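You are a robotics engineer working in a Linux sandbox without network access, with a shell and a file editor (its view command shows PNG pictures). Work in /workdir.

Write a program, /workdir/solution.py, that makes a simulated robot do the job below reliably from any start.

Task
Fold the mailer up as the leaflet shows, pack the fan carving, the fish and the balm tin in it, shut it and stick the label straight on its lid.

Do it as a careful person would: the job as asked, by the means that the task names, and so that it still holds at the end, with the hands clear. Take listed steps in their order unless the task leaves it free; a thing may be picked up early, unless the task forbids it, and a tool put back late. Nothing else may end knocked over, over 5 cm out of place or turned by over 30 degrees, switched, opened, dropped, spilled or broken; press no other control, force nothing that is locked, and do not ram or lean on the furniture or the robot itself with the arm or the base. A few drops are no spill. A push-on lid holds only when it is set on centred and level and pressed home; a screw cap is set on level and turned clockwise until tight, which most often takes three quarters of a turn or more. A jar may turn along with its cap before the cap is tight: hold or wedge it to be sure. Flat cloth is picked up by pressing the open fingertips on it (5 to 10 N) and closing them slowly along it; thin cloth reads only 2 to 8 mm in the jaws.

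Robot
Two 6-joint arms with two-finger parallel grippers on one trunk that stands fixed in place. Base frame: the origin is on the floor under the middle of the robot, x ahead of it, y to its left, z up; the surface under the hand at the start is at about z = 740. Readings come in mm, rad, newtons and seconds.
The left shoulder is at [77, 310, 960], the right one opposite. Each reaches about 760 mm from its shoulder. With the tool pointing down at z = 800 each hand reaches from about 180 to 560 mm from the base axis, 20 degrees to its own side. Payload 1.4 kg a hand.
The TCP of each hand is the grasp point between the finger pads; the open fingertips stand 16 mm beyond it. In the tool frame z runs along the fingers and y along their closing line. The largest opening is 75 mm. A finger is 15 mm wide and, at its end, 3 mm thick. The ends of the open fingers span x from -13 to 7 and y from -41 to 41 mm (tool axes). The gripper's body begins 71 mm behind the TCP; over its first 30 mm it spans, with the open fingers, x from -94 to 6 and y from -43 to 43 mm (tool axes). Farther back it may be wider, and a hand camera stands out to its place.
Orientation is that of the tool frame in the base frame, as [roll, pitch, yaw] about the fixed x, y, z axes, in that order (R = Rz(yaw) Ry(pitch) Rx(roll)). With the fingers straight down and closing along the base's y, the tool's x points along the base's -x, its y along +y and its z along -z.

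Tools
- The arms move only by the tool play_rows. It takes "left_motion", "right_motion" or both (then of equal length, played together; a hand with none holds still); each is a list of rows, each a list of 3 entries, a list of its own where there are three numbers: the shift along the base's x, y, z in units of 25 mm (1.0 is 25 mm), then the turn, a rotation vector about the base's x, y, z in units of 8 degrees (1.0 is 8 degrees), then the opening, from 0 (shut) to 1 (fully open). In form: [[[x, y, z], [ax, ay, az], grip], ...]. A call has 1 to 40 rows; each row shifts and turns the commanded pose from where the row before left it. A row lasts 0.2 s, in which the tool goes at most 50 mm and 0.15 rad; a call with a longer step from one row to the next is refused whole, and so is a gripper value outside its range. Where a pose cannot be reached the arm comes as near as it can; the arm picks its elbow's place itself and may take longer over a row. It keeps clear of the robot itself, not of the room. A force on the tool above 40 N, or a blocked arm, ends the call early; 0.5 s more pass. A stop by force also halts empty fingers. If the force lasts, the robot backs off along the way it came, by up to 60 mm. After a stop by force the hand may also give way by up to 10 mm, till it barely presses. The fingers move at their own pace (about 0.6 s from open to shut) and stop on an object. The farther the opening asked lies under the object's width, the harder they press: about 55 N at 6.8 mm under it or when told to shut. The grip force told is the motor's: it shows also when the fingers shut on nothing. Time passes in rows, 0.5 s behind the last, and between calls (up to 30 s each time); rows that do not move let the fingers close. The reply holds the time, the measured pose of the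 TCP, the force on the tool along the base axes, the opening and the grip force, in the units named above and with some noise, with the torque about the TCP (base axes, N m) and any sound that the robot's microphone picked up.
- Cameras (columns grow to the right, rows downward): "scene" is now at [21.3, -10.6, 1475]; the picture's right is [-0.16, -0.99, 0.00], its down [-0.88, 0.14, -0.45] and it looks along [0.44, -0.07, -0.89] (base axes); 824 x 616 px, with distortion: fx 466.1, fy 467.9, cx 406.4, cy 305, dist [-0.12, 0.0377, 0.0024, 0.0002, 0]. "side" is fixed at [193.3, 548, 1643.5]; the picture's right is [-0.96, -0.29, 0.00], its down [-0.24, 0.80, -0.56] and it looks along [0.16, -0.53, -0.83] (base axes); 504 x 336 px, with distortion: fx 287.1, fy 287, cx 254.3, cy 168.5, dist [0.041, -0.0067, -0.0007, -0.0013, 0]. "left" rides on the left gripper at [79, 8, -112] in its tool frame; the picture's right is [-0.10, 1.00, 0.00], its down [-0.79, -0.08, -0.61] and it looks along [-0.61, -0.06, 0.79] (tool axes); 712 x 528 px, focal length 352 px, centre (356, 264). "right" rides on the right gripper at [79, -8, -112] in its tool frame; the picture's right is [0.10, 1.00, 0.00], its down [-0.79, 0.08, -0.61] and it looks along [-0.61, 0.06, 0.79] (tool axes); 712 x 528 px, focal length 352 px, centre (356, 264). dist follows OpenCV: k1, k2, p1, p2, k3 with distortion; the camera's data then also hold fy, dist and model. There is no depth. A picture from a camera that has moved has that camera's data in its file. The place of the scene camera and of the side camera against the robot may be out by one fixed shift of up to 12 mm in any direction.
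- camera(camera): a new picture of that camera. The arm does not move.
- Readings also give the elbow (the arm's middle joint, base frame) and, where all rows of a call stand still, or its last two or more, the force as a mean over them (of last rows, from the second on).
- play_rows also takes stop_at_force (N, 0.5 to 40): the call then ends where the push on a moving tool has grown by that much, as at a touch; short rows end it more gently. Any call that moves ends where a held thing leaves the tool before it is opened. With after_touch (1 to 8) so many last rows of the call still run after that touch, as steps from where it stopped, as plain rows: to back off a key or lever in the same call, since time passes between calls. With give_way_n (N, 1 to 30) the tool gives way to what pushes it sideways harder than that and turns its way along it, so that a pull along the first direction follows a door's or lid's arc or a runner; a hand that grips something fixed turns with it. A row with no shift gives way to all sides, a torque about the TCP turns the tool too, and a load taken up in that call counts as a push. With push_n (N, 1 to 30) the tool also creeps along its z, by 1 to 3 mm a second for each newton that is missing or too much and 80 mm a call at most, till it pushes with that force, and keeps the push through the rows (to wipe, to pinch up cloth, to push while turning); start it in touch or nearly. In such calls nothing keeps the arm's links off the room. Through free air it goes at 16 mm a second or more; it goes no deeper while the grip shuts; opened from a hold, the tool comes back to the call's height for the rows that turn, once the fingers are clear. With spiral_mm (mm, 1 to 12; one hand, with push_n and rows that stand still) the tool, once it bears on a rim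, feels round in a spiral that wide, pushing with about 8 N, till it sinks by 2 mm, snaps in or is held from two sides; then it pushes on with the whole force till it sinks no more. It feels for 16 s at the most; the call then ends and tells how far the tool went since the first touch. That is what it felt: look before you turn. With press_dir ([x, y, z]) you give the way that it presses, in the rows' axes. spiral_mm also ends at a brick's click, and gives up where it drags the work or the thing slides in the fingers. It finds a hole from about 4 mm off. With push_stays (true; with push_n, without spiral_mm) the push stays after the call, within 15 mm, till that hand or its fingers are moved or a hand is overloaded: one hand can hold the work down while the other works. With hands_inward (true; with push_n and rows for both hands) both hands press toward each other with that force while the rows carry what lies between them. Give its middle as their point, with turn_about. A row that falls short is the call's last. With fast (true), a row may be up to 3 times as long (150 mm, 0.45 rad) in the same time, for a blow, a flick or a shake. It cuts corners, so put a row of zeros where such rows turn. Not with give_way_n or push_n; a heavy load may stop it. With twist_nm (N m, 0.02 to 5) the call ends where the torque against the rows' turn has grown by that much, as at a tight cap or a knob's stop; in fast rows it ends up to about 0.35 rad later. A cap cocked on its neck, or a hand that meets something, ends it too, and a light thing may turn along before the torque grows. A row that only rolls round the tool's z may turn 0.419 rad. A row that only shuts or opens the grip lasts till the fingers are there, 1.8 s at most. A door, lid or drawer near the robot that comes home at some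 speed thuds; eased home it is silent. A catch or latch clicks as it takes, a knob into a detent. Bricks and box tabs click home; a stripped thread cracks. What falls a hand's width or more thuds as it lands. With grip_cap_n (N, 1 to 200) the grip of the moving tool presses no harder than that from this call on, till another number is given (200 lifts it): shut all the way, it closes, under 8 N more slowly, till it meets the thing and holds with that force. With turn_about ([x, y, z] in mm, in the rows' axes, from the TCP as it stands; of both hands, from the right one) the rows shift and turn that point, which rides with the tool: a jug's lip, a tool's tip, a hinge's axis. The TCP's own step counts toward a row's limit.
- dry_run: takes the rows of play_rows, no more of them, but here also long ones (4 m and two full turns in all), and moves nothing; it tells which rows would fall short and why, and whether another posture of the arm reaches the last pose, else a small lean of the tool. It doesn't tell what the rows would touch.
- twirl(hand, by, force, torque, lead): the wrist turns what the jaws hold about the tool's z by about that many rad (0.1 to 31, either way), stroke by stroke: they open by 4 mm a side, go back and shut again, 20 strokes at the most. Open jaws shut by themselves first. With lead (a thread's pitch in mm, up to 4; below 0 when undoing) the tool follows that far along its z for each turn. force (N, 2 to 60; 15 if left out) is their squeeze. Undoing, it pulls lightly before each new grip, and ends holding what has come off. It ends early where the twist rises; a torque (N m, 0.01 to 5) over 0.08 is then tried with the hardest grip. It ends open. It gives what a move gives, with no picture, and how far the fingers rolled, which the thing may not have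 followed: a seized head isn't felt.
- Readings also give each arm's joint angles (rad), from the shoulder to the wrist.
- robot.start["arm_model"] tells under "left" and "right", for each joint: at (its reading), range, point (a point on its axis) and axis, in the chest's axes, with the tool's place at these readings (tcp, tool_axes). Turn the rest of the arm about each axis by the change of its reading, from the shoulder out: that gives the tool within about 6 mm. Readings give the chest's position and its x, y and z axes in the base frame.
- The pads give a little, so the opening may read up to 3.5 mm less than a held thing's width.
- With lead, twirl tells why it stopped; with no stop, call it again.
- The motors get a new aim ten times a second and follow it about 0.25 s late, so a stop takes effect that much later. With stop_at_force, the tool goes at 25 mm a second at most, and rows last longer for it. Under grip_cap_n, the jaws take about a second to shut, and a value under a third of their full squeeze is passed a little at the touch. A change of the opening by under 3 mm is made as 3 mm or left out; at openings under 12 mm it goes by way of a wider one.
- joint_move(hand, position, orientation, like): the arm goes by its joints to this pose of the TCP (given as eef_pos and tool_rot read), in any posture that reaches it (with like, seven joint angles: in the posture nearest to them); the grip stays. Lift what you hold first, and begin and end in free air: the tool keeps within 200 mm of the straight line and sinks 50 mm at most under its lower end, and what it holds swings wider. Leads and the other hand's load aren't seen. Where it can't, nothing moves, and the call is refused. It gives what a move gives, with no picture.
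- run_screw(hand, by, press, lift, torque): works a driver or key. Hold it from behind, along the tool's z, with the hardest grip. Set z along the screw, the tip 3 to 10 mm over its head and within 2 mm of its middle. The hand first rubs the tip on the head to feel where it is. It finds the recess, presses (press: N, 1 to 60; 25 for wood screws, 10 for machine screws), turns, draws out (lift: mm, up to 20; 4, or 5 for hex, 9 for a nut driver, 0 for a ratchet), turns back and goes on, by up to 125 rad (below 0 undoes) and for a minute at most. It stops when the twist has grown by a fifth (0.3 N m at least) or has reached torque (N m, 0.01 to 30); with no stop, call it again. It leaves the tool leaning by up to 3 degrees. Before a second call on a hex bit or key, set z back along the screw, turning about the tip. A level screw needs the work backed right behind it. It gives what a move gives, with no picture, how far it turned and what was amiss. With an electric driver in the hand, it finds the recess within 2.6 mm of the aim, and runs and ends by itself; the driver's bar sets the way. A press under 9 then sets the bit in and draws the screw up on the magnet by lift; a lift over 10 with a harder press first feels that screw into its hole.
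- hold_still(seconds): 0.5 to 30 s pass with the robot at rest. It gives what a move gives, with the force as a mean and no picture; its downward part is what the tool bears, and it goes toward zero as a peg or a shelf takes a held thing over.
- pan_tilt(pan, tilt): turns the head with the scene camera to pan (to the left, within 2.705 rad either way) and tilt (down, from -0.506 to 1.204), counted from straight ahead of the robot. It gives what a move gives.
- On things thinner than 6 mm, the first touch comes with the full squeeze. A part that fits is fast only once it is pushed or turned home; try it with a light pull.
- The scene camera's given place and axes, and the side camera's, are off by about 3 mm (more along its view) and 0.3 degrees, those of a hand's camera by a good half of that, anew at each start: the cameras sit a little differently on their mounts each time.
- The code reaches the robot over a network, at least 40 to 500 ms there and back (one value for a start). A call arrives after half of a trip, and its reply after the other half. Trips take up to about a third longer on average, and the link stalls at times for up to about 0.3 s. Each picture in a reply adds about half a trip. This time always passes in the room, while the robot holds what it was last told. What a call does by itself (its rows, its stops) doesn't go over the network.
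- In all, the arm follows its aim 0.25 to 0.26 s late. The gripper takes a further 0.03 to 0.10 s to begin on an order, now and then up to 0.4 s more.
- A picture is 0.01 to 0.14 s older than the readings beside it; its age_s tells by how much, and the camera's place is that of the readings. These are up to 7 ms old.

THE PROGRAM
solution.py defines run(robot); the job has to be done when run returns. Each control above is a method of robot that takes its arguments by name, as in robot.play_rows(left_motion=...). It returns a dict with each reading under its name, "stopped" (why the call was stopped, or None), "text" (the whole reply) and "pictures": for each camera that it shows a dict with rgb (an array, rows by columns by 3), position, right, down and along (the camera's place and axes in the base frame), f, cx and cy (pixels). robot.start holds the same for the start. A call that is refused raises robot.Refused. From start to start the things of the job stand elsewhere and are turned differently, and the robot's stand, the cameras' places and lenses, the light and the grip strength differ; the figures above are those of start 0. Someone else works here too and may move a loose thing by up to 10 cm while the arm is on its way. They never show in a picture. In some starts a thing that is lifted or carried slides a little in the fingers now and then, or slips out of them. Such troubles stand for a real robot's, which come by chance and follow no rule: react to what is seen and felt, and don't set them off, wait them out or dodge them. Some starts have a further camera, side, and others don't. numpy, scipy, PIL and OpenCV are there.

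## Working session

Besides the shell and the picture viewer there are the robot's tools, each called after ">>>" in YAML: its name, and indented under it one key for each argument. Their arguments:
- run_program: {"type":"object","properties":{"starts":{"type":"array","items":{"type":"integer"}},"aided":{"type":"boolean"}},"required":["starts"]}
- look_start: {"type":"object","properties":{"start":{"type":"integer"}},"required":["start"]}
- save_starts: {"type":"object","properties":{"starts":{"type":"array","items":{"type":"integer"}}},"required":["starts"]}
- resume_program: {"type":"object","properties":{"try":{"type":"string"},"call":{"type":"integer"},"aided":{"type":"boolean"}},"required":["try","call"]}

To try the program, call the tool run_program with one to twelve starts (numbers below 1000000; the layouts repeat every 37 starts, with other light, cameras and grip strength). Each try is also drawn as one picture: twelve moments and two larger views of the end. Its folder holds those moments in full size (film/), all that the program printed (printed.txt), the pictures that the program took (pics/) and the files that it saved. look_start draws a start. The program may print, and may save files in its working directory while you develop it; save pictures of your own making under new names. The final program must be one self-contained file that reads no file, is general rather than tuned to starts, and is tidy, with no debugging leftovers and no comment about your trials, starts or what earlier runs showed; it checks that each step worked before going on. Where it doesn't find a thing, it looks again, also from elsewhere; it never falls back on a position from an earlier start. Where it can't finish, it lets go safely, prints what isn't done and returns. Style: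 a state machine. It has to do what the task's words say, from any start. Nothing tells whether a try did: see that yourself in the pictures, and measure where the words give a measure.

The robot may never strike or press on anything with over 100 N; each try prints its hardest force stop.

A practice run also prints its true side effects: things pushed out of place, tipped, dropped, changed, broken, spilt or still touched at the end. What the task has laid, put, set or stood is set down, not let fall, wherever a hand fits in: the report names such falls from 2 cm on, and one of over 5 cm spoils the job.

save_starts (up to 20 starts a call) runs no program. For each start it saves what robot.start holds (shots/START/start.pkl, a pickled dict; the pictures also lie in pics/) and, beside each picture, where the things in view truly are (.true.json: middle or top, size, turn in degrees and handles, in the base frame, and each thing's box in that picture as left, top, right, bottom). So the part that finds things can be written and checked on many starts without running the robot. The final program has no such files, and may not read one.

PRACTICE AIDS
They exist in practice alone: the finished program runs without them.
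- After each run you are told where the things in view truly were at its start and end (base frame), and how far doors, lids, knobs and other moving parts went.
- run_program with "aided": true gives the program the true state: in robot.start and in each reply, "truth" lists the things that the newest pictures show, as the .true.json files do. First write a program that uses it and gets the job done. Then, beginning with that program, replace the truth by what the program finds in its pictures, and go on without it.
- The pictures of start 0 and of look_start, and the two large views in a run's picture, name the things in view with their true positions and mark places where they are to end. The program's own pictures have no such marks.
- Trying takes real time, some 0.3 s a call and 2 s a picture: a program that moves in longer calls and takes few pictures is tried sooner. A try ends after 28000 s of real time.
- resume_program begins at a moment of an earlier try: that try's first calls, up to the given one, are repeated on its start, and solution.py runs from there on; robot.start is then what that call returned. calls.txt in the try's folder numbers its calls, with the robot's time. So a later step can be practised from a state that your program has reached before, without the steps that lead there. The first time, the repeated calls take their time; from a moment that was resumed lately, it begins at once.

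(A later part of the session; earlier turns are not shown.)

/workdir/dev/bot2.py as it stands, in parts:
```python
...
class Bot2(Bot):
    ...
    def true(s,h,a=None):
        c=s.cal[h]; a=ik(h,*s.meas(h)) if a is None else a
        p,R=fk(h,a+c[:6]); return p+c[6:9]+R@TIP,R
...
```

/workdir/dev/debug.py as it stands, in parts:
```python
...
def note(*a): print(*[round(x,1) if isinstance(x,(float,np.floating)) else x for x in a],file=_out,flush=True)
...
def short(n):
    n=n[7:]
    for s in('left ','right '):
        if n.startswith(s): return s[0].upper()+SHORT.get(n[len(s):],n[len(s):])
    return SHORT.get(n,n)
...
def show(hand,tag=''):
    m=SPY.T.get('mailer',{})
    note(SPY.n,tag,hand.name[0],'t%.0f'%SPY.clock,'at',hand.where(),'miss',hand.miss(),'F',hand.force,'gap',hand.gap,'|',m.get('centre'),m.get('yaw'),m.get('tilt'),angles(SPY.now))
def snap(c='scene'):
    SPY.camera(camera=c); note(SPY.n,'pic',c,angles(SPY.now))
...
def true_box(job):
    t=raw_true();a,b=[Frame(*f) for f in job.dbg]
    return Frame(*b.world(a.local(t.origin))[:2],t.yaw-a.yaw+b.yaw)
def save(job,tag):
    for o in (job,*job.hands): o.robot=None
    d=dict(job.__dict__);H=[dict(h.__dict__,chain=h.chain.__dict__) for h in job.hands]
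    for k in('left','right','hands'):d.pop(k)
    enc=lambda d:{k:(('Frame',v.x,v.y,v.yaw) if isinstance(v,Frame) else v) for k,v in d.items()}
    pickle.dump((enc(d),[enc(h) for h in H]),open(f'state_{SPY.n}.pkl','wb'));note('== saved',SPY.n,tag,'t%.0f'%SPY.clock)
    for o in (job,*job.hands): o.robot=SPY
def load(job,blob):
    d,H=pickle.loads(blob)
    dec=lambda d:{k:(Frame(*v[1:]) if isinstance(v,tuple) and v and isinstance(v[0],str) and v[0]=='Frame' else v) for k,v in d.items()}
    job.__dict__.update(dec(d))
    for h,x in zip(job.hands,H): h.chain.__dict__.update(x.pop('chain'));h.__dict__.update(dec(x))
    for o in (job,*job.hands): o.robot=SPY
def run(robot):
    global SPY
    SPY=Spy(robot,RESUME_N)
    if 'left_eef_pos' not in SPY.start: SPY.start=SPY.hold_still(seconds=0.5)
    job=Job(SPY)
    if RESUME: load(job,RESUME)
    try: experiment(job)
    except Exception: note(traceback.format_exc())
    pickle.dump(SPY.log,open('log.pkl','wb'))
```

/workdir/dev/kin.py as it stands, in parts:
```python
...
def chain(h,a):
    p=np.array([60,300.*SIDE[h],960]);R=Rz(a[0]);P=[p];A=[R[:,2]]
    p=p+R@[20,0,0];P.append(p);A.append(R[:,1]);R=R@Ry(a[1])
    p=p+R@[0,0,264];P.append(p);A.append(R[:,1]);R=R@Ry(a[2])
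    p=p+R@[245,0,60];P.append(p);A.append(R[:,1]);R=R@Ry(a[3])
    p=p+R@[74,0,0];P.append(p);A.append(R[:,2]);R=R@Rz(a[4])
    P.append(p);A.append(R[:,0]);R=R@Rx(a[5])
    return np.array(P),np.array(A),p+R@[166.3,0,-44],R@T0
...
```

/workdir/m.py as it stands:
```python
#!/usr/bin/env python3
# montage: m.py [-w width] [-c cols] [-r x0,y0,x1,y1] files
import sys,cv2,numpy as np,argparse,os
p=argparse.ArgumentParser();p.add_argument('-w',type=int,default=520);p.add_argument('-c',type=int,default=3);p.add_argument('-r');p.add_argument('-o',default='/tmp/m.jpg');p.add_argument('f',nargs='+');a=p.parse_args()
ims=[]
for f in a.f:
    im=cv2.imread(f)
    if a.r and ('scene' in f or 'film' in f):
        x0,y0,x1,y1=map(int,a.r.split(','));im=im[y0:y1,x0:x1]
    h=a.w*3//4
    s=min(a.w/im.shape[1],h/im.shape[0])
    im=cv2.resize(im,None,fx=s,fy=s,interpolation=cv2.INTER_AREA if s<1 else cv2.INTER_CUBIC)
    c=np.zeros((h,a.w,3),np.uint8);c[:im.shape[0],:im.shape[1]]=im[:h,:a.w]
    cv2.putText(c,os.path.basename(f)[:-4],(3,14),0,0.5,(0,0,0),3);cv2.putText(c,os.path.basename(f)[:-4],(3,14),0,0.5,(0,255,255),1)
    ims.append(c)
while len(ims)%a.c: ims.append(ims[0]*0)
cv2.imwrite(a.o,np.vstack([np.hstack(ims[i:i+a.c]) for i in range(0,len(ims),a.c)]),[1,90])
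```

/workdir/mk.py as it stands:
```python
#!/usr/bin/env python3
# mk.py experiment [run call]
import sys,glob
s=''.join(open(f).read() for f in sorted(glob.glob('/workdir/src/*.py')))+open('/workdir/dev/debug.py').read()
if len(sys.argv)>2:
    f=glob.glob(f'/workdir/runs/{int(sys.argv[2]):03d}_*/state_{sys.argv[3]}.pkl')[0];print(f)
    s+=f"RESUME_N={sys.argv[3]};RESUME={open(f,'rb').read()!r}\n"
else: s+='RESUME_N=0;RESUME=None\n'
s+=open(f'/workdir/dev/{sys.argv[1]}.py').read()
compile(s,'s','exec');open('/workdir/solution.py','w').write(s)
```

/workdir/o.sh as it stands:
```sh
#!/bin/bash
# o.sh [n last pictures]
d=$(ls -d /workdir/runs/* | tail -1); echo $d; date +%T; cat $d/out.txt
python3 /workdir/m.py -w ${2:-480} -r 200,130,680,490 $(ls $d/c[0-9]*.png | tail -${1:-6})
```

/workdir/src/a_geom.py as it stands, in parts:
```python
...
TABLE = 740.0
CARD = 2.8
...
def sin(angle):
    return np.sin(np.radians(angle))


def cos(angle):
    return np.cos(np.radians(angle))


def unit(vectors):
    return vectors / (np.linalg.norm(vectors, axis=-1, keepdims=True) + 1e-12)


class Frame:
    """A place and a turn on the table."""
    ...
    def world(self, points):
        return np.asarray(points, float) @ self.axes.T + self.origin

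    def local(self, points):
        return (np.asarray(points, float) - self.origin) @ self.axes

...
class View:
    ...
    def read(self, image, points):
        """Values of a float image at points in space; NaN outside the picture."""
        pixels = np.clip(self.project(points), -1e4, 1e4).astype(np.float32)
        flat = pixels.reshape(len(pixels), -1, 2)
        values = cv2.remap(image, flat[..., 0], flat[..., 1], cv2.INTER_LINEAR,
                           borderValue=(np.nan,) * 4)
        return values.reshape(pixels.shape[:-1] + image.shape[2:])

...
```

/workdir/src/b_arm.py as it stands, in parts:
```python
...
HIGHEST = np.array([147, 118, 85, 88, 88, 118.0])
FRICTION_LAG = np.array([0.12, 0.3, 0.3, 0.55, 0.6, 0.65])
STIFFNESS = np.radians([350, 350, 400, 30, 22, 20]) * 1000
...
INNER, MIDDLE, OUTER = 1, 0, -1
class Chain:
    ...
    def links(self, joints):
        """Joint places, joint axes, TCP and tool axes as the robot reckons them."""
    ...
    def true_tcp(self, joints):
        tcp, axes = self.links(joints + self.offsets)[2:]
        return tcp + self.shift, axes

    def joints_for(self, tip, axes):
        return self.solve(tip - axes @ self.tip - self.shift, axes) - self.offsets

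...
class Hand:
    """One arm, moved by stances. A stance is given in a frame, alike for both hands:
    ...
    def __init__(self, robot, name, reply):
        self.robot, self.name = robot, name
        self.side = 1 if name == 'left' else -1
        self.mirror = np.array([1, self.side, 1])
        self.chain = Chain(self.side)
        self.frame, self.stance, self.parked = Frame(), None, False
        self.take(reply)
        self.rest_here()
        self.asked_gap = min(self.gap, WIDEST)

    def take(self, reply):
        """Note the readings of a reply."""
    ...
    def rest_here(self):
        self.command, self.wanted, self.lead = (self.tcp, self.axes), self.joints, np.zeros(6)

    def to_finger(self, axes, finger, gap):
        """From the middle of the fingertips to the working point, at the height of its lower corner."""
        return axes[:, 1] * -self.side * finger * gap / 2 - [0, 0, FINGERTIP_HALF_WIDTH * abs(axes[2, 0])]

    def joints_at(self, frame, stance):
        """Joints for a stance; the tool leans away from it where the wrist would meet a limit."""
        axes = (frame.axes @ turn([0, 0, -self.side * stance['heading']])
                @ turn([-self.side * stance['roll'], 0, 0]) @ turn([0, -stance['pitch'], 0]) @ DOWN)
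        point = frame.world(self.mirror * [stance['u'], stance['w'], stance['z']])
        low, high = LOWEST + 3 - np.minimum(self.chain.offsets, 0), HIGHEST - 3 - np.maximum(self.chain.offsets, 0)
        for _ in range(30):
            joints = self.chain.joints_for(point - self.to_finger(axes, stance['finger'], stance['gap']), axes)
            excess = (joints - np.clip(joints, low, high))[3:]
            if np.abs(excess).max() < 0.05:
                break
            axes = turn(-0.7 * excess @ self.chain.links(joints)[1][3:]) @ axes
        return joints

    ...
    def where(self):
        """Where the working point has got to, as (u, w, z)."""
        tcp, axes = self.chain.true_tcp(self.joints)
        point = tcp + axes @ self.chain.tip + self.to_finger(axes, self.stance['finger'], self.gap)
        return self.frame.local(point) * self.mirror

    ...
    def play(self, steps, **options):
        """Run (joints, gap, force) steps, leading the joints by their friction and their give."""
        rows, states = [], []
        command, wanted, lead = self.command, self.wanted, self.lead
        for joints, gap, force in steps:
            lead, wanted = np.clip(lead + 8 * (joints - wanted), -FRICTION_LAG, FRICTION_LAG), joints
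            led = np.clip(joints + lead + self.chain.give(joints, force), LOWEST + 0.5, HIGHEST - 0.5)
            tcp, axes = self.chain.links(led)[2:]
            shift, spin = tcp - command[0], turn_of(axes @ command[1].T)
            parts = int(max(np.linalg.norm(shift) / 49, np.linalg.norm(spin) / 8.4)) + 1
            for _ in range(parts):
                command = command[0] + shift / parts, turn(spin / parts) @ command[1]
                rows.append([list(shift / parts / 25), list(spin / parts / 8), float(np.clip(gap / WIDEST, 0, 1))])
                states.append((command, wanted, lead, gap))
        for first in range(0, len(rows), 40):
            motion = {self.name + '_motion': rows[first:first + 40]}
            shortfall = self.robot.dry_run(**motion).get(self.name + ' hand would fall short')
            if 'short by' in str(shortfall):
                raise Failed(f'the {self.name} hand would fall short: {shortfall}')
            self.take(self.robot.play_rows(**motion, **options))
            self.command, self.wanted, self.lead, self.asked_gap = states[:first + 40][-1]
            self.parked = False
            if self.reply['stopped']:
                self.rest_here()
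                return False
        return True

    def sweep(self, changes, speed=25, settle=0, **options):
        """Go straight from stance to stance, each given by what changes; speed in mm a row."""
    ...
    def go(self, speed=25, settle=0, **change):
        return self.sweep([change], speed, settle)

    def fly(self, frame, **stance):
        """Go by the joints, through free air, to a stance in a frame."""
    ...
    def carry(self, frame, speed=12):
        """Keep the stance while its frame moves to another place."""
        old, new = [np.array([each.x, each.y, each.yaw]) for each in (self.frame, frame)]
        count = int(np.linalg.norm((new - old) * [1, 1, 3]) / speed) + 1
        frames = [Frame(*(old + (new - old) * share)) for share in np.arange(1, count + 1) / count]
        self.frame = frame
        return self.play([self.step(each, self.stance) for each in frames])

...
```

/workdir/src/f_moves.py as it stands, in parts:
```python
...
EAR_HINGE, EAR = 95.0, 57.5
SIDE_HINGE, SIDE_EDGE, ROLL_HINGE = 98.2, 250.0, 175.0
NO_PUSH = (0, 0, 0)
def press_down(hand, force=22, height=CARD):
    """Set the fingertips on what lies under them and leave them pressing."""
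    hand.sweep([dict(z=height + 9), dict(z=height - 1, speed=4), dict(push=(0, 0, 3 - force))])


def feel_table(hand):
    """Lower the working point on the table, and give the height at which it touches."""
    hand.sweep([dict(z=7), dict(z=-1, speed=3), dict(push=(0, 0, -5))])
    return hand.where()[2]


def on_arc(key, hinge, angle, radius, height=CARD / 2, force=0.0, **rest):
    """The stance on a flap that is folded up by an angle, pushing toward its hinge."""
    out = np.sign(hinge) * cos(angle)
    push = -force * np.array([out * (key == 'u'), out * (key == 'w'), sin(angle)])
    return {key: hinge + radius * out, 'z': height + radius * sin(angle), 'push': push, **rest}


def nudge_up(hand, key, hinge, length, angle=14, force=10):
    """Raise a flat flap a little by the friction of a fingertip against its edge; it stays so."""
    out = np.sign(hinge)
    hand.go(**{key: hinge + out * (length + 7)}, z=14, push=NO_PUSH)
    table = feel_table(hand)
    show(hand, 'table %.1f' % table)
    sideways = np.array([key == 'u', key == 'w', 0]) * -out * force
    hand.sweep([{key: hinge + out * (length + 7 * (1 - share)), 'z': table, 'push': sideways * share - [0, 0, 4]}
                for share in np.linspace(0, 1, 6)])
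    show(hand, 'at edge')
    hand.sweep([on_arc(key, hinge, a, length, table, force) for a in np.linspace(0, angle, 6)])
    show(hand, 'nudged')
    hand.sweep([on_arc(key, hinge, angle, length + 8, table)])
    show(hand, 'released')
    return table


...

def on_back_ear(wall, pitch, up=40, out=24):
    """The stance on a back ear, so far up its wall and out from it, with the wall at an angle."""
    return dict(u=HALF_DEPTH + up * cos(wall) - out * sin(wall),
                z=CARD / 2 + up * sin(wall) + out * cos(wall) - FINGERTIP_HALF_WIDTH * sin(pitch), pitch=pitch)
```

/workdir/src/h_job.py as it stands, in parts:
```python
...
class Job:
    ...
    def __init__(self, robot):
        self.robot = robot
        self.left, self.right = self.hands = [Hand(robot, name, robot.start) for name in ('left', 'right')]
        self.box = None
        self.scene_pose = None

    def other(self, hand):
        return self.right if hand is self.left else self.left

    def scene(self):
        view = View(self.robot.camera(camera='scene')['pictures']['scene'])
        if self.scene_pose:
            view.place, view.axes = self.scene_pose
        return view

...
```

View /tmp/m.jpg

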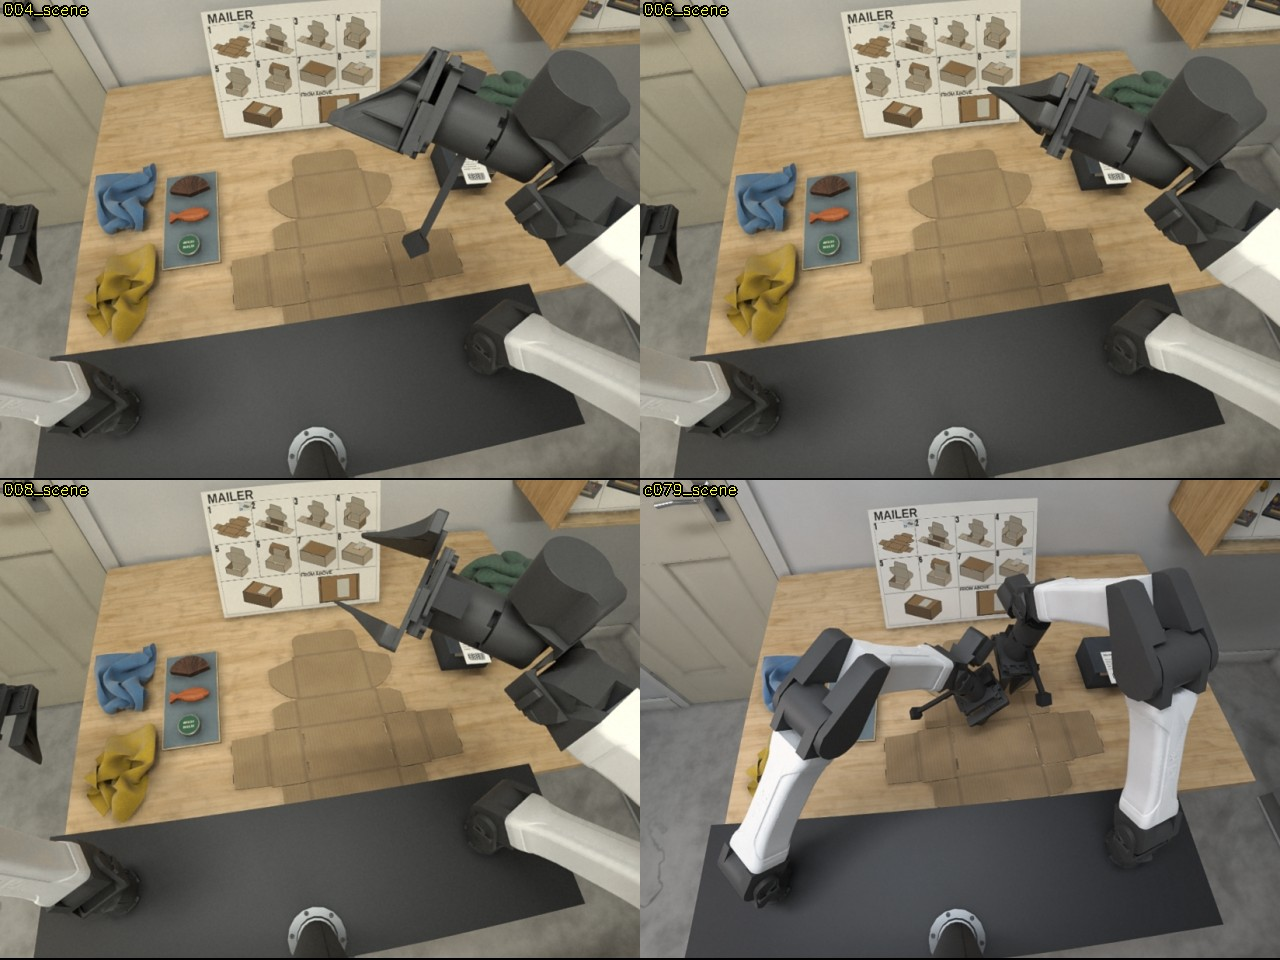

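```bash
cd /workdir && python3 - <<'E'
s=open('src/b_arm.py').read()
s=s.replace('''        self.frame, self.stance, self.parked = Frame(), None, False
''','''        self.frame, self.stance, self.parked, self.other = Frame(), None, False, None
''')
s=s.replace('''            if self.reply['stopped']:
                self.rest_here()
                return False
''','''            self.other.take(self.reply)
            if self.reply['stopped']:
                self.rest_here()
                self.other.rest_here()
                return False
''')
s=s.replace('''        for _ in range(30):
            joints = self.chain.joints_for(point - self.to_finger(axes, stance['finger'], stance['gap']), axes)
            excess = (joints - np.clip(joints, low, high))[3:]
''','''        for _ in range(80):
            joints = self.chain.joints_for(point - self.to_finger(axes, stance['finger'], stance['gap']), axes)
            excess = (joints - np.clip(joints, low, high))[3:]
            excess[0] += np.clip(0.2 * (STRETCHED - joints[2]), 0, 2)
''')
s=s.replace("the tool leans away from it where the wrist would meet a limit","the tool leans away from it where a joint would meet its limit")
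s=s.replace("FRICTION_LAG =","STRETCHED = -55\nFRICTION_LAG =")
open('src/b_arm.py','w').write(s)
s=open('src/h_job.py').read()
s=s.replace('''        self.box = None
''','''        self.left.other, self.right.other = self.right, self.left
        self.box = None
''',1)
s=s.replace('''    def other(self, hand):
        return self.right if hand is self.left else self.left

''','')
open('src/h_job.py','w').write(s)
s=open('dev/debug.py').read()
s=s.replace("H=[dict(h.__dict__,chain=h.chain.__dict__) for h in job.hands]","H=[{k:v for k,v in dict(h.__dict__,chain=h.chain.__dict__).items() if k!='other'} for h in job.hands]")
s=s.replace("def run(robot):",'''from scipy.spatial import cKDTree
def _hexa(a,b,n):
    (x0,x1,y0,y1,z0),(X0,X1,Y0,Y1,z1)=a,b
    g=np.stack(np.meshgrid(*[np.linspace(0,1,k) for k in n],indexing='ij'),-1).reshape(-1,3);g=g[((g==0)|(g==1)).any(1)];i,j,k=g.T
    return np.c_[(x0+(x1-x0)*i)*(1-k)+(X0+(X1-X0)*i)*k,(y0+(y1-y0)*j)*(1-k)+(Y0+(Y1-Y0)*j)*k,z0+(z1-z0)*k]
_FING=_hexa((-9.5,5.5,0,3,16),(-90,5.5,0,22,-58),(12,2,16));_FING=np.r_[_FING,_hexa((-90,5.5,0,22,-58),(-90,5.5,0,22,-71),(10,3,2))]
_BODY=np.r_[_hexa((-94,6,-43,43,-71),(-94,6,-43,43,-88),(10,9,2)),[(-44+33*cos(a),33*sin(a),z) for a in range(0,360,30) for z in range(-90,-170,-15)]]
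_BALL=unit(np.random.default_rng(0).normal(size=(60,3)))
def cloud(h,joints,gap):
    tcp,ax=h.chain.true_tcp(joints);f=_FING+[0,gap/2,0]
    cam=np.r_[_BALL[:30]*16+[79,8*h.side,-112],np.linspace([0,0,-112],[79,8*h.side,-112],8)]
    P=h.chain.links(joints+h.chain.offsets)[0]+h.chain.shift
    parts=dict(finger=np.r_[f,f*[1,-1,1]]@ax.T+tcp,body=_BODY@ax.T+tcp,cam=cam@ax.T+tcp,wrist=np.r_[_BALL*45+P[4],_BALL*42+P[3],_BALL*35+P[3]*.75+P[2]*.25])
    return np.concatenate(list(parts.values())),np.repeat(list(parts),[len(v) for v in parts.values()])
WORLD={}
def box_dist(P,fr,lo,hi):
    q=fr.local(P);d=np.maximum(lo-q,q-hi);return np.where(d.max(1)>0,np.linalg.norm(np.maximum(d,0),axis=1),d.max(1))
_play=Hand.play
def play(h,steps,**o):
    Q,qn=cloud(h.other,h.other.joints,h.other.gap);tree=cKDTree(Q);best={}
    for k,(j,g,_) in enumerate(steps):
        P,pn=cloud(h,j,g);d,i=tree.query(P,distance_upper_bound=40);m=d.argmin()
        c={'hand':(d[m],k,pn[m],qn[min(i[m],len(qn)-1)])}
        for n,b in WORLD.items(): d=box_dist(P,*b);c[n]=(d.min(),k,pn[d.argmin()])
        d=np.where(pn!='finger',P[:,2]-TABLE,99);c['table']=(d.min(),k,pn[d.argmin()])
        for n,v in c.items(): best[n]=min(best.get(n,v),v)
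    r=_play(h,steps,**o)
    for n,v in best.items():
        if v[0]<12: note('  NEAR',SPY.n,h.name,n,'%.0f'%v[0],'step %d/%d'%(v[1],len(steps)),*v[2:])
    return r
Hand.play=play
def set_world(job):
    a,b=[Frame(*f) for f in job.dbg];T=job.__dict__.setdefault('things',THINGS)
    fr=lambda n:Frame(*b.world(a.local(T[n]['centre']))[:2],T[n]['yaw']+90)
    if 'label' in T: WORLD['feeder']=fr('label'),np.array([-20,-59,0]),np.array([100,59,75]);WORLD['label']=fr('label'),np.array([-45,-30,72]),np.array([45,30,76])
    if 'fish' in T: WORLD['tray']=fr('fish'),np.array([-125,-65,0]),np.array([125,65,9])
def run(robot):''')
s=s.replace("    if RESUME: load(job,RESUME)\n","    if RESUME: load(job,RESUME);set_world(job)\n    else: job.things=dict(SPY.T)\n")
open('dev/debug.py','w').write(s)
s=open('mk.py').read()
s=s.replace("else: s+=","""    import json;n=int(f.split('start')[1].split('/')[0])%37
    tj=json.load(open(glob.glob(f'/workdir/shots/{n}/pics/*scene.true.json')[0]));tj=tj if isinstance(tj,list) else tj['things']
    s+=f"THINGS={ {t['name']:t for t in tj if not t['name'].startswith('mailer')}!r}\\n"
else: s+=""").replace("RESUME=None","RESUME=None;THINGS={}")
open('mk.py','w').write(s)
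E
ls shots/28 shots/28/pics; head -c 1500 shots/28/pics/*scene.true.json
```

```text
shots/28:
pics
start.pkl
truth.json

shots/28/pics:
000_left.json
000_left.png
000_left.true.json
000_right.json
000_right.png
000_right.true.json
000_scene.json
000_scene.png
000_scene.true.json
000_side.json
000_side.png
000_side.true.json
{"time_s": 0.0, "things": [{"name": "mailer", "centre": [341.0, -122.0, 741.0], "size": [196.0, 123.0, 3.0], "yaw": -86.0, "tilt": 0, "foot_top_z": [740.0, 743.0], "box": [384, 339, 508, 424]}, {"name": "fan carving", "centre": [563.0, 209.0, 757.0], "size": [97.0, 54.0, 16.0], "yaw": -92.0, "tilt": 0, "foot_top_z": [749.0, 765.0], "box": [235, 283, 284, 309]}, {"name": "mailer inside", "top": [345.0, -122.0, 743.0], "size": [152.0, 96.0], "yaw": -86.0}, {"name": "fish", "centre": [483.0, 213.0, 757.0], "size": [92.0, 35.0, 17.0], "yaw": -92.0, "tilt": 0, "foot_top_z": [749.0, 766.0], "box": [232, 321, 281, 341]}, {"name": "balm tin", "centre": [403.0, 215.0, 757.0], "size": [49.0, 49.0, 16.0], "yaw": -92.0, "tilt": 0, "foot_top_z": [749.0, 765.0], "box": [239, 355, 269, 383]}, {"name": "label", "centre": [462.0, -435.0, 815.0], "size": [60.0, 90.0, 0.0], "yaw": -90.0, "tilt": 0, "foot_top_z": [814.0, 816.0], "box": [573, 262, 620, 303]}, {"name": "mailer front wall", "centre": [243.0, -130.0, 741.0], "moves": "turns", "axis": [-0.07, 1.0, 0.0], "pivot": [279.0, -127.0, 741.0], "now": 0.0, "shut_open": [90.0, 0.0], "box": [399, 399, 520, 466]}, {"name": "mailer back wall", "centre": [439.0, -115.0, 741.0], "moves": "turns", "axis": [0.07, -1.0, 0.0], "pivot": [402.0, -118.0, 741.0], "now": -0.0, "shut_open": [90.0, 0.0], "box": [378, 309, 485, 359]}, {"name": "mailer right outer wall", "centre": [351.0, -257.0, 741.0], "moves": "turns", "axis": [-1.0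, -0.07, 0.0], "pivot": [3
```

```bash
cd /workdir && python3 - <<'E'
s=open('src/f_moves.py').read()
a=s.index('def nudge_up');b=s.index('def on_back_ear')
s=s[:a]+'''def lift_by_edge(hand, key, hinge, length, angle, force=10):
    """Raise a flat flap by the friction of a fingertip against its edge, and let it spring back."""
    out = np.sign(hinge)
    hand.go(**{key: hinge + out * (length + 6)}, z=14, push=NO_PUSH)
    table = feel_table(hand)
    show(hand, 'table %.1f' % table)
    sideways = np.array([key == 'u', key == 'w', 0]) * -out * force
    hand.sweep([{key: hinge + out * (length + 6 * (1 - share)), 'z': table, 'push': sideways * share - [0, 0, down]}
                for share, down in ((0.2, 4), (0.4, 5), (0.6, 6), (0.8, 7), (1, 8), (1, 8), (1, 4))]
               + [on_arc(key, hinge, a, length, table, force * (1 - a / 160))
                  for a in np.r_[0, 2, 5, np.linspace(9, angle, 10)]])
    show(hand, 'lifted')
    hand.sweep([on_arc(key, hinge, angle - 6, length + 12, table)], speed=8)
    show(hand, 'released')
    return table


def start_side(hand, box):
    """Bend a side's inner wall up so far that a finger gets under it."""
    hand.fly(box, u=0, w=250, z=90, roll=4, gap=70, finger=OUTER)
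    lift_by_edge(hand, 'w', ROLL_HINGE, SIDE_EDGE - ROLL_HINGE, 70)


def crease_back_ear(hand, box):
    """Fold a back ear over on the flat back wall, so far that it springs back to upright."""
    hand.fly(box, u=88, w=160, z=70, roll=4, gap=60, finger=OUTER)
    table = lift_by_edge(hand, 'w', EAR_HINGE, EAR, 62)
    hand.sweep([dict(w=160, z=50, roll=15, gap=30), dict(w=158, z=table + 4, roll=22),
                dict(w=140, z=table + 6, speed=8), dict(w=128, z=16, speed=8), dict(w=112, z=28, speed=8),
                dict(w=95, z=38, speed=8)])
    show(hand, 'ear90')
    hand.sweep([on_arc('w', EAR_HINGE, a, 41, roll=25, gap=20) for a in (115, 140, 152, 158)], speed=10)
    show(hand, 'ear165')
    hand.sweep([on_arc('w', EAR_HINGE, a, 44) for a in (130, 100, 75)] + [dict(z=90, w=130, roll=10)], speed=16)


'''+s[b:]
open('src/f_moves.py','w').write(s)
E
cat > dev/x4.py <<'E'
def err(job,b):
    t=true_box(job);note('   box err',b.local(t.origin)[:2],t.yaw-b.yaw)
def level(hand):
    hand.sweep([dict(z=12),dict(z=2,speed=3),dict(push=(0,0,-4))]);show(hand,'touch')
    hand.chain.tip[2]+=hand.where()[2]-CARD+0.7
def experiment(job):
    L,R=job.hands;box=job.box
    R.fly(box,u=50,w=0,z=45,heading=45,gap=74);level(R)
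    R.go(z=CARD-0.5,push=(0,0,-6));show(R,'touch2')
    b=Frame(300,box.y+10,-15);R.carry(b);show(R,'dragged');err(job,b)
    b=Frame(305,box.y,0);R.carry(b);show(R,'dragged');err(job,b)
    R.go(push=NO_PUSH);R.go(z=40);R.go(w=150,z=90);b=true_box(job)
    for H,W in ((L,R),(R,L)):
        H.fly(b,u=45,w=48,z=90,heading=85,pitch=30,gap=74)
        if H is L: level(H)
        press_down(H);show(H,'hold')
        start_side(W,true_box(job));err(job,b)
        crease_back_ear(W,true_box(job));show(W,'ear done');snap();err(job,b)
        H.sweep([dict(push=NO_PUSH),dict(z=90),dict(w=120)]);b=true_box(job)
    save(job,'ears')
E
./mk.py x4 13 42
```

```text
/workdir/runs/013_start28/state_42.pkl
```

>>> resume_program:
  try: "013_start28"
  call: 42
  aided: true

```text
start 28: the program ran to its end; ended at 166 s after 84 calls; force stops 0; side effects: none; picture: runs/021_start28/film.png
truly, at the start (base frame, mm): mailer middle [341.0, -122.0, 741.0], turned -86.0 degrees; fan carving middle [563.0, 209.0, 757.0], turned -92.0 degrees; mailer inside top [345.0, -122.0, 743.0], turned -86.0 degrees; fish middle [483.0, 213.0, 757.0], turned -92.0 degrees; balm tin middle [403.0, 215.0, 757.0], turned -92.0 degrees; label middle [462.0, -435.0, 815.0], turned -90.0 degrees; mailer front wall middle [243.0, -130.0, 741.0], turned to 0.0 degrees (shut 90.0, open 0.0); mailer back wall middle [439.0, -115.0, 741.0], turned to -0.0 degrees (shut 90.0, open 0.0); mailer right outer wall middle [351.0, -257.0, 741.0], turned to 0.0 degrees (shut 90.0, open 0.0); mailer left outer wall middle [331.0, 12.0, 741.0], turned to 0.0 degrees (shut 90.0, open 0.0); yellow duster middle [308.0, 366.0, 758.0], its own corners [[218.0, 404.0, 741.0], [199.0,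 359.0, 741.0], [398.0, 365.0, 741.0], [348.0, 435.0, 743.0]], 31% lying open; mailer right front ear middle [253.0, -252.0, 741.0], turned to -0.0 degrees (shut 90.0, open 0.0); mailer left front ear middle [235.0, -7.0, 741.0], turned to -0.0 degrees (shut 90.0, open 0.0); mailer right back ear middle [446.0, -238.0, 741.0], turned to 0.0 degrees (shut 90.0, open 0.0); mailer left back ear middle [428.0, 7.0, 741.0], turned to 0.0 degrees (shut 90.0, open 0.0); mailer right wall top middle [354.0, -297.0, 741.0], turned to 0.0 degrees (shut 90.0, open 0.0)
truly, at the end (base frame, mm): mailer middle [320.0, -119.0, 742.0], turned -86.0 degrees; fan carving middle [563.0, 209.0, 757.0], turned -92.0 degrees; mailer inside top [324.0, -119.0, 743.0], turned -86.0 degrees; fish middle [483.0, 213.0, 757.0], turned -92.0 degrees; balm tin middle [403.0, 215.0, 757.0], turned -92.0 degrees; label middle [462.0, -435.0, 815.0], turned -90.0 degrees; mailer left back ear middle [410.0, -14.0, 769.0], turned to 82.5 degrees (shut 90.0, open 0.0); mailer right back ear middle [423.0, -211.0, 769.0], turned to 83.4 degrees (shut 90.0, open 0.0); mailer right outer wall middle [329.0, -254.0, 742.0], turned to 0.0 degrees (shut 90.0, open 0.0); mailer right wall top middle [332.0, -294.0, 742.0], turned to 14.9 degrees (shut 90.0, open 0.0); mailer right inner wall middle [335.0, -330.0, 756.0], turned to 5.3 degrees (shut 90.0, open 0.0); mailer left outer wall middle [311.0, 15.0, 742.0], turned to 0.1 degrees (shut 90.0, open 0.0); mailer left wall top middle [308.0, 55.0, 742.0], turned to 2.4 degrees (shut 90.0, open 0.0); mailer left lid wing middle [506.0, 8.0, 742.0], turned to 0.1 degrees (shut 90.0, open 0.0); mailer left inner wall middle [306.0, 94.0, 743.0], turned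 to -1.6 degrees (shut 90.0, open 0.0); mailer back wall middle [418.0, -113.0, 741.0], turned to 0.0 degrees (shut 90.0, open 0.0)
truly, parts that move: mailer front wall turns from 90 (shut) to 0 (open) degrees: 0 at the start, 0 to 0.1 on the way, 0 at the end; mailer back wall turns from 90 (shut) to 0 (open) degrees: -0 at the start, -0 to -0 on the way, 0 at the end; mailer right outer wall turns from 90 (shut) to 0 (open) degrees: 0 at the start, 0 to 0 on the way, 0 at the end; mailer left outer wall turns from 90 (shut) to 0 (open) degrees: 0 at the start, 0 to 0.1 on the way, 0.1 at the end; mailer right front ear turns from 90 (shut) to 0 (open) degrees: -0 at the start, -0 to -0 on the way, -0 at the end; mailer left front ear turns from 90 (shut) to 0 (open) degrees: -0 at the start, -0 to -0 on the way, 0 at the end; mailer right back ear turns from 90 (shut) to 0 (open) degrees: 0 at the start, 0 to 163.3 on the way, 83.4 at the end; mailer left back ear turns from 90 (shut) to 0 (open) degrees: 0 at the start, 0 to 158.2 on the way, 82.5 at the end
```

```bash
cd /workdir && ./o.sh 2
```

```text
/workdir/runs/021_start28
09:56:10
46 touch r t72 at [48.2  0.9  4.4] miss [-1.8  0.9  2.4] F [-1.2 -1.7 14.9] gap 74.4 | [341.0, -122.0, 741.0] -86.0 0 
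48 touch2 r t73 at [49.2  1.   3.5] miss [-0.8  1.   1.2] F [-3.8 -1.4  3.7] gap 74.4 | [341.0, -122.0, 741.0] -86.0 0 
50 dragged r t75 at [73.6 -8.3  4.1] miss [23.6 -8.3  1.8] F [ 6.9 -3.4 15.6] gap 73.6 | [330.0, -118.0, 741.0] -86.0 0 
   box err [39.1  5. ] 18.3
52 dragged r t77 at [73.7 -5.9  4.3] miss [23.7 -5.9  2. ] F [ 3.9 -1.7 13.8] gap 73.6 | [329.0, -117.0, 741.0] -86.0 0 
   box err [33.3  5.2] 3.3
62 touch l t88 at [41.6 49.   2.1] miss [-3.4  1.   0.1] F [-6.6  6.6 14.5] gap 73.6 | [320.0, -119.0, 742.0] -86.0 0 
64 hold l t90 at [41.5 51.5 -0.3] miss [-3.5  3.5 -2.1] F [-3.6  5.  27.4] gap 73.6 | [320.0, -119.0, 741.0] -86.0 0 
  NEAR 70 right label 9 step 3/5 finger
70 table -1.0 r t95 at [ -1.5 255.1  -1. ] miss [-1.5 -0.9  0. ] F [-1.3  1.6 14.2] gap 69.9 | [320.0, -119.0, 741.0] -86.0 0 
  NEAR 72 right label 10 step 0/20 finger
72 lifted r t100 at [ -0.1 205.5  70.7] miss [-0.1  4.9  1.2] F [-1.4 -2.7 -0.3] gap 70.7 | [320.0, -119.0, 741.0] -86.0 0 Ri=24 Rt=44
74 released r t101 at [  0.7 210.9  77.7] miss [ 0.7 -2.2  0.5] F [ 0.3  1.2 -2.5] gap 70.3 | [320.0, -119.0, 741.0] -86.0 0 Ri=5 Rt=15
   box err [ 0. -0.] 0.1
80 table -1.2 r t106 at [ 86.5 155.7  -1.2] miss [-1.5 -2.8 -0.2] F [ 1.  0. 13.] gap 59.9 | [320.0, -119.0, 741.0] -86.0 0 Rt=15 Ri=5
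82 lifted r t111 at [ 87.  126.5  49.2] miss [-1.   4.6 -0.3] F [ 1.4 -3.7 -1. ] gap 60.7 | [320.0, -119.0, 741.0] -86.0 0 Rbe=57 Rt=15 Ri=5
84 released r t112 at [ 88.7 133.8  56.5] miss [ 0.7 -0.   0.1] F [ 2.3  1.3 -2.8] gap 60.3 | [320.0, -119.0, 741.0] -86.0 0 Rbe=25 Rt=15 Ri=5
86 ear90 r t116 at [88.2 96.1 36.6] miss [ 0.2  1.1 -1.4] F [ 1.5 -0.8 -4.6] gap 30.0 | [320.0, -119.0, 741.0] -86.0 0 Rbe=90 Rt=15
88 ear165 r t118 at [87.1 58.5 14.6] miss [-0.9  1.5 -2.1] F [ 1.1 -1.8  2.6] gap 20.0 | [320.0, -119.0, 741.0] -86.0 0 Rbe=163 Rt=15
90 ear done r t121 at [ 88.8 128.5  90.2] miss [ 0.8 -1.5  0.2] F [-0.7 -0.2 -2.2] gap 20.0 | [320.0, -119.0, 741.0] -86.0 0 Rbe=83 Rt=15
91 pic scene Rbe=83 Rt=15
   box err [-0.1 -0.4] 0.1
97 hold r t130 at [40.8 48.1 -0.2] miss [-4.2  0.1 -2. ] F [-5.9 -3.  27.4] gap 72.9 | [320.0, -119.0, 742.0] -86.0 0 Rbe=83 Rt=15
103 table -1.2 l t136 at [ -1.2 257.9  -1.2] miss [-1.2  1.9 -0.2] F [-1.1  0.6 13.7] gap 69.9 | [320.0, -119.0, 742.0] -86.0 0 Rbe=83 Rt=15
105 lifted l t141 at [  2.8 198.6  66. ] miss [ 2.8 -2.1 -3.3] F [-3.6  3.9  0. ] gap 69.9 | [320.0, -119.0, 742.0] -86.0 0 Rbe=83 Lt=2 Li=-2 Rt=15
107 released l t142 at [  0.3 215.3  75.9] miss [ 0.3  2.1 -1.2] F [ 3.5 -4.1 -0.6] gap 69.9 | [320.0, -119.0, 742.0] -86.0 0 Rbe=83 Lt=2 Li=-2 Rt=15
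   box err [ 0.1 -0.1] 0.0
113 table -1.6 l t148 at [ 85.3 158.4  -1.6] miss [-2.7 -0.1 -0.6] F [ 3.3 -1.9 10.3] gap 59.9 | [320.0, -119.0, 742.0] -86.0 0 Rbe=83 Lt=2 Li=-2 Rt=15
115 lifted l t153 at [ 90.7 116.9  44.6] miss [ 2.7 -5.1 -4.6] F [-6.6  5.5  0.9] gap 59.9 | [320.0, -119.0, 742.0] -86.0 0 Lbe=13 Rbe=83 Rt=15 Lt=2
117 released l t154 at [ 88.  133.2  53.4] miss [-0.  -0.7 -2.7] F [ 6.7 -6.1 -1. ] gap 59.9 | [320.0, -119.0, 742.0] -86.0 0 Lbe=13 Rbe=83 Rt=15 Lt=2 Li=-2
119 ear90 l t158 at [ 85.4 103.   34.7] miss [-2.6  8.  -3.3] F [-6.6  4.6 -0.3] gap 30.0 | [320.0, -119.0, 742.0] -86.0 0 Lbe=75 Rbe=83 Lt=2 Rt=15 Li=-2
121 ear165 l t161 at [85.4 58.5 16.4] miss [-2.6  1.5 -0.4] F [-3.6  3.9  2.9] gap 20.0 | [320.0, -119.0, 742.0] -86.0 0 Lbe=158 Rbe=83 Rt=15 Lt=2
123 ear done l t163 at [ 89.9 125.1  89.9] miss [ 1.9 -4.9 -0.1] F [-5.6  5.7  0.7] gap 20.0 | [320.0, -119.0, 742.0] -86.0 0 Rbe=83 Lbe=82 Rt=15 Lt=2
124 pic scene Rbe=83 Lbe=82 Rt=15 Lt=2
   box err [0.3 0.1] 0.0
== saved 126 ears t166
```

```bash
cd /workdir && cat >> dev/debug.py <<'E'
def err(job,b):
    t=true_box(job);note('   box err',b.local(t.origin)[:2],t.yaw-b.yaw)
def level(hand):
    hand.sweep([dict(z=12),dict(z=2,speed=3),dict(push=(0,0,-4))]);show(hand,'touch')
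    hand.chain.tip[2]+=hand.where()[2]-CARD+0.7
def ang(n): return next((t['now'] for k,t in SPY.now.items() if 'now' in t and short(k)==n),np.nan)
E
cat > dev/x5.py <<'E'
def trial(hand,box,roll,pitch,force,name,u=88):
    key,hinge,length='w',EAR_HINGE,EAR
    hand.go(u=u,w=hinge+length+6,z=12,roll=roll,pitch=pitch,push=NO_PUSH,gap=74 if roll>0 else 74)
    table=feel_table(hand)
    sideways=np.array([0,-force,0])
    hand.sweep([{key: hinge + (length + 6 * (1 - share)), 'z': table, 'push': sideways * share - [0, 0, down]}
                for share, down in ((0.2, 4), (0.4, 5), (0.6, 6), (0.8, 7), (1, 8), (1, 8), (1, 4))]
               + [on_arc(key, hinge, a, length, table, force) for a in (0,2,5,9,13)])
    s=f'{hand.name[0]} roll {roll} pitch {pitch} F {force} table {table:.1f} w {hand.where()[1]:.1f} Fy {hand.force[1]:.0f}:';t0=SPY.clock
    for k in range(5):
        a=ang(name);z=hand.where()[2]-table
        s+=f' {SPY.clock-t0:.1f}s a={a:.1f} d={z-57.5*sin(a):.1f} |'
        if a<3: break
        hand.take(SPY.hold_still(seconds=1.0))
    note(s)
    hand.sweep([on_arc(key, hinge, 12, length + 9, table)])
def experiment(job):
    L,R=job.hands;b=true_box(job)
    for H,W,n in ((R,L,'Lbe'),(L,R,'Rbe')):
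        H.fly(b,u=55,w=40,z=60,heading=85,pitch=30,gap=74);level(H);press_down(H)
        W.fly(b,u=88,w=160,z=60,roll=4,gap=74,finger=OUTER)
        for roll,pitch,force in ((4,0,10),(4,0,14),(4,30,10),(8,0,10),(8,30,14),(12,0,10),(3,15,6)):
            trial(W,b,roll,pitch,force,n)
        H.sweep([dict(push=NO_PUSH),dict(z=60),dict(w=120)]);W.go(z=60);b=true_box(job)
E
./mk.py x5 13 42
```

```text
/workdir/runs/013_start28/state_42.pkl
```

>>> resume_program:
  try: "013_start28"
  call: 42
  aided: true

```text
start 28: the program ran to its end; ended at 312 s after 206 calls; force stops 0; side effects: none; picture: runs/022_start28/film.png
truly, at the start (base frame, mm): mailer middle [341.0, -122.0, 741.0], turned -86.0 degrees; fan carving middle [563.0, 209.0, 757.0], turned -92.0 degrees; mailer inside top [345.0, -122.0, 743.0], turned -86.0 degrees; fish middle [483.0, 213.0, 757.0], turned -92.0 degrees; balm tin middle [403.0, 215.0, 757.0], turned -92.0 degrees; label middle [462.0, -435.0, 815.0], turned -90.0 degrees; mailer front wall middle [243.0, -130.0, 741.0], turned to 0.0 degrees (shut 90.0, open 0.0); mailer back wall middle [439.0, -115.0, 741.0], turned to -0.0 degrees (shut 90.0, open 0.0); mailer right outer wall middle [351.0, -257.0, 741.0], turned to 0.0 degrees (shut 90.0, open 0.0); mailer left outer wall middle [331.0, 12.0, 741.0], turned to 0.0 degrees (shut 90.0, open 0.0); yellow duster middle [308.0, 366.0, 758.0], its own corners [[218.0, 404.0, 741.0], [199.0, 359.0, 741.0], [398.0, 365.0, 741.0], [348.0, 435.0, 743.0]], 31% lying open; mailer right front ear middle [253.0, -252.0, 741.0], turned to -0.0 degrees (shut 90.0, open 0.0); mailer left front ear middle [235.0, -7.0, 741.0], turned to -0.0 degrees (shut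 90.0, open 0.0); mailer right back ear middle [446.0, -238.0, 741.0], turned to 0.0 degrees (shut 90.0, open 0.0); mailer left back ear middle [428.0, 7.0, 741.0], turned to 0.0 degrees (shut 90.0, open 0.0); mailer right wall top middle [354.0, -297.0, 741.0], turned to 0.0 degrees (shut 90.0, open 0.0)
truly, at the end (base frame, mm): mailer middle [343.0, -124.0, 742.0], turned -86.0 degrees; fan carving middle [563.0, 209.0, 757.0], turned -92.0 degrees; mailer inside top [347.0, -123.0, 743.0], turned -86.0 degrees; fish middle [483.0, 213.0, 757.0], turned -92.0 degrees; balm tin middle [403.0, 215.0, 757.0], turned -92.0 degrees; label middle [462.0, -435.0, 815.0], turned -90.0 degrees; mailer right back ear middle [448.0, -239.0, 742.0], turned to 0.0 degrees (shut 90.0, open 0.0); mailer left back ear middle [430.0, 6.0, 742.0], turned to 0.1 degrees (shut 90.0, open 0.0); mailer left outer wall middle [332.0, 11.0, 742.0], turned to 0.0 degrees (shut 90.0, open 0.0); mailer left wall top middle [329.0, 51.0, 742.0], turned to -0.0 degrees (shut 90.0, open 0.0); mailer right outer wall middle [353.0, -258.0, 742.0], turned to 0.0 degrees (shut 90.0, open 0.0); mailer left inner wall middle [326.0, 90.0, 742.0], turned to -0.0 degrees (shut 90.0, open 0.0); mailer right wall top middle [356.0, -298.0, 742.0], turned to -0.0 degrees (shut 90.0, open 0.0); mailer right lid wing middle [545.0, -223.0, 742.0], turned to 0.1 degrees (shut 90.0, open 0.0); mailer back wall middle [440.0, -116.0, 741.0], turned to 0.0 degrees (shut 90.0, open 0.0); mailer right inner wall middle [359.0, -337.0, 742.0], turned to -0.0 degrees (shut 90.0, open 0.0)
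truly, parts that move: mailer front wall turns from 90 (shut) to 0 (open) degrees: 0 at the start, 0 to 0 on the way, -0 at the end; mailer back wall turns from 90 (shut) to 0 (open) degrees: -0 at the start, -0 to 0.1 on the way, 0 at the end; mailer right outer wall turns from 90 (shut) to 0 (open) degrees: 0 at the start, 0 to 0 on the way, 0 at the end; mailer left outer wall turns from 90 (shut) to 0 (open) degrees: 0 at the start, 0 to 0 on the way, 0 at the end; mailer right front ear turns from 90 (shut) to 0 (open) degrees: -0 at the start, -0 to -0 on the way, -0 at the end; mailer left front ear turns from 90 (shut) to 0 (open) degrees: -0 at the start, -0 to -0 on the way, -0 at the end; mailer right back ear turns from 90 (shut) to 0 (open) degrees: 0 at the start, 0 to 11.6 on the way, 0 at the end; mailer left back ear turns from 90 (shut) to 0 (open) degrees: 0 at the start, 0 to 11.3 on the way, 0.1 at the end
```

```bash
cd /workdir && cat $(ls -d runs/* | tail -1)/out.txt
```

```text
46 touch r t73 at [51.7 38.4  4.6] miss [-3.3 -1.6  2.6] F [-2.3 -3.7 18.3] gap 73.6 | [341.0, -122.0, 742.0] -86.0 0 
l roll 4 pitch 0 F 10 table -1.3 w 148.3 Fy 4: 0.0s a=8.3 d=2.6 | 1.6s a=9.0 d=2.6 | 3.2s a=9.4 d=2.4 | 4.8s a=9.7 d=2.4 | 6.4s a=9.9 d=2.5 |
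l roll 4 pitch 0 F 14 table -1.5 w 147.3 Fy 7: 0.0s a=9.7 d=2.6 | 1.5s a=10.1 d=2.6 | 3.2s a=10.4 d=2.7 | 4.8s a=10.7 d=2.7 | 6.4s a=11.0 d=2.6 |
l roll 4 pitch 30 F 10 table -1.0 w 148.2 Fy 4: 0.0s a=8.8 d=2.6 | 1.6s a=9.1 d=2.6 | 3.2s a=9.3 d=2.6 | 4.8s a=9.5 d=2.7 | 6.4s a=9.7 d=2.6 |
l roll 8 pitch 0 F 10 table -1.7 w 148.2 Fy -1: 0.0s a=9.7 d=3.1 | 1.6s a=10.1 d=2.8 | 3.2s a=10.4 d=2.7 | 4.8s a=10.6 d=2.7 | 6.4s a=10.7 d=2.7 |
l roll 8 pitch 30 F 14 table -1.0 w 147.0 Fy 7: 0.0s a=8.1 d=3.4 | 1.6s a=8.4 d=3.3 | 3.2s a=8.6 d=3.3 | 4.8s a=8.8 d=3.5 | 6.4s a=9.0 d=3.4 |
l roll 12 pitch 0 F 10 table -1.6 w 148.0 Fy 3: 0.0s a=8.0 d=2.9 | 1.6s a=8.3 d=2.8 | 3.2s a=8.5 d=2.8 | 4.8s a=8.7 d=2.9 | 6.4s a=8.9 d=2.8 |
l roll 3 pitch 15 F 6 table -1.3 w 148.8 Fy 2: 0.0s a=8.0 d=3.0 | 1.6s a=8.3 d=2.9 | 3.2s a=8.6 d=2.9 | 4.8s a=8.8 d=3.1 | 6.7s a=9.1 d=3.0 |
149 touch l t196 at [51.9 42.4  1.8] miss [-3.1  2.4 -0.2] F [-6.7  7.  14.1] gap 73.6 | [342.0, -123.0, 741.0] -86.0 0 
r roll 4 pitch 0 F 10 table -1.1 w 150.5 Fy -5: 0.0s a=9.5 d=2.1 | 1.6s a=9.7 d=2.1 | 3.2s a=10.0 d=2.0 | 4.8s a=10.2 d=1.8 | 6.4s a=10.4 d=1.7 |
r roll 4 pitch 0 F 14 table -0.9 w 149.5 Fy -6: 0.0s a=9.7 d=1.9 | 1.6s a=10.7 d=1.7 | 3.2s a=10.9 d=1.7 | 4.8s a=11.1 d=1.6 | 6.4s a=11.3 d=1.6 |
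r roll 4 pitch 30 F 10 table -0.8 w 150.7 Fy -7: 0.0s a=8.8 d=2.3 | 1.6s a=9.1 d=2.3 | 3.2s a=9.2 d=2.3 | 4.8s a=9.3 d=2.3 | 6.4s a=9.4 d=2.3 |
r roll 8 pitch 0 F 10 table -1.0 w 150.0 Fy -5: 0.0s a=9.4 d=2.1 | 1.6s a=10.1 d=2.1 | 3.2s a=10.3 d=2.0 | 4.8s a=10.4 d=2.1 | 6.4s a=10.6 d=2.0 |
r roll 8 pitch 30 F 14 table -0.7 w 150.5 Fy -8: 0.0s a=8.7 d=2.6 | 1.6s a=8.8 d=2.4 | 3.2s a=8.9 d=2.4 | 4.9s a=9.0 d=2.4 | 6.5s a=9.1 d=2.3 |
r roll 12 pitch 0 F 10 table -0.6 w 150.0 Fy -6: 0.0s a=10.4 d=1.8 | 1.6s a=10.6 d=1.8 | 3.2s a=10.7 d=1.8 | 4.8s a=10.8 d=1.8 | 6.4s a=10.9 d=1.7 |
r roll 3 pitch 15 F 6 table -0.9 w 151.3 Fy -4: 0.0s a=10.7 d=2.0 | 1.6s a=11.0 d=1.9 | 3.2s a=11.1 d=1.9 | 4.9s a=11.3 d=1.8 | 6.5s a=11.4 d=1.8 |
```

```bash
cd /workdir && cat > dev/x5.py <<'E'
def trial(hand,u,hinge,length,roll,rate,force,names):
    key='w'
    hand.go(u=u,w=hinge+length+6,z=70,roll=roll,push=NO_PUSH,gap=70)
    hand.go(z=14)
    table=feel_table(hand)
    sideways=np.array([0,-force,0])
    hand.sweep([{key: hinge + (length + 6 * (1 - share)), 'z': table, 'push': sideways * share - [0, 0, down]}
                for share, down in ((0.2, 4), (0.4, 5), (0.6, 6), (0.8, 7), (1, 8), (1, 8), (1, 4))]
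               + [on_arc(key, hinge, a, length, table+2, force) for a in (0,2,5,9)])
    note(hand.name,names,roll,rate,force,'table',table)
    for a in range(13,76,6):
        hand.sweep([on_arc(key, hinge, a, length, table+2, force,roll=roll+rate*(a-9))])
        t=sum(ang(n) for n in names);p=hand.where()-[0,hinge,0]
        note('   ',a,'flap',t,'radial %.1f normal %.1f'%(p[1]*cos(t)+p[2]*sin(t),p[2]*cos(t)-p[1]*sin(t)),'u',p[0],hand.force)
        if t<a-18: break
    hand.sweep([on_arc(key, hinge, a, length + 12, table),dict(z=90,roll=4)])
def experiment(job):
    L,R=job.hands;b=true_box(job)
    H,W=R,L
    H.fly(b,u=55,w=50,z=60,heading=85,pitch=30,gap=74);level(H);press_down(H)
    W.fly(b,u=88,w=160,z=70,roll=4,gap=74,finger=OUTER)
    trial(W,88,EAR_HINGE,EAR,4,0,14,['Lbe'])
    trial(W,0,ROLL_HINGE,75,4,-0.5,10,['Lt','Li'])
    H.sweep([dict(push=NO_PUSH),dict(z=20),dict(u=-40,pitch=20)]);press_down(H)
    trial(W,-88,EAR_HINGE,EAR,4,0.5,10,['Lfe'])
E
./mk.py x5 13 42
```

```text
/workdir/runs/013_start28/state_42.pkl
```

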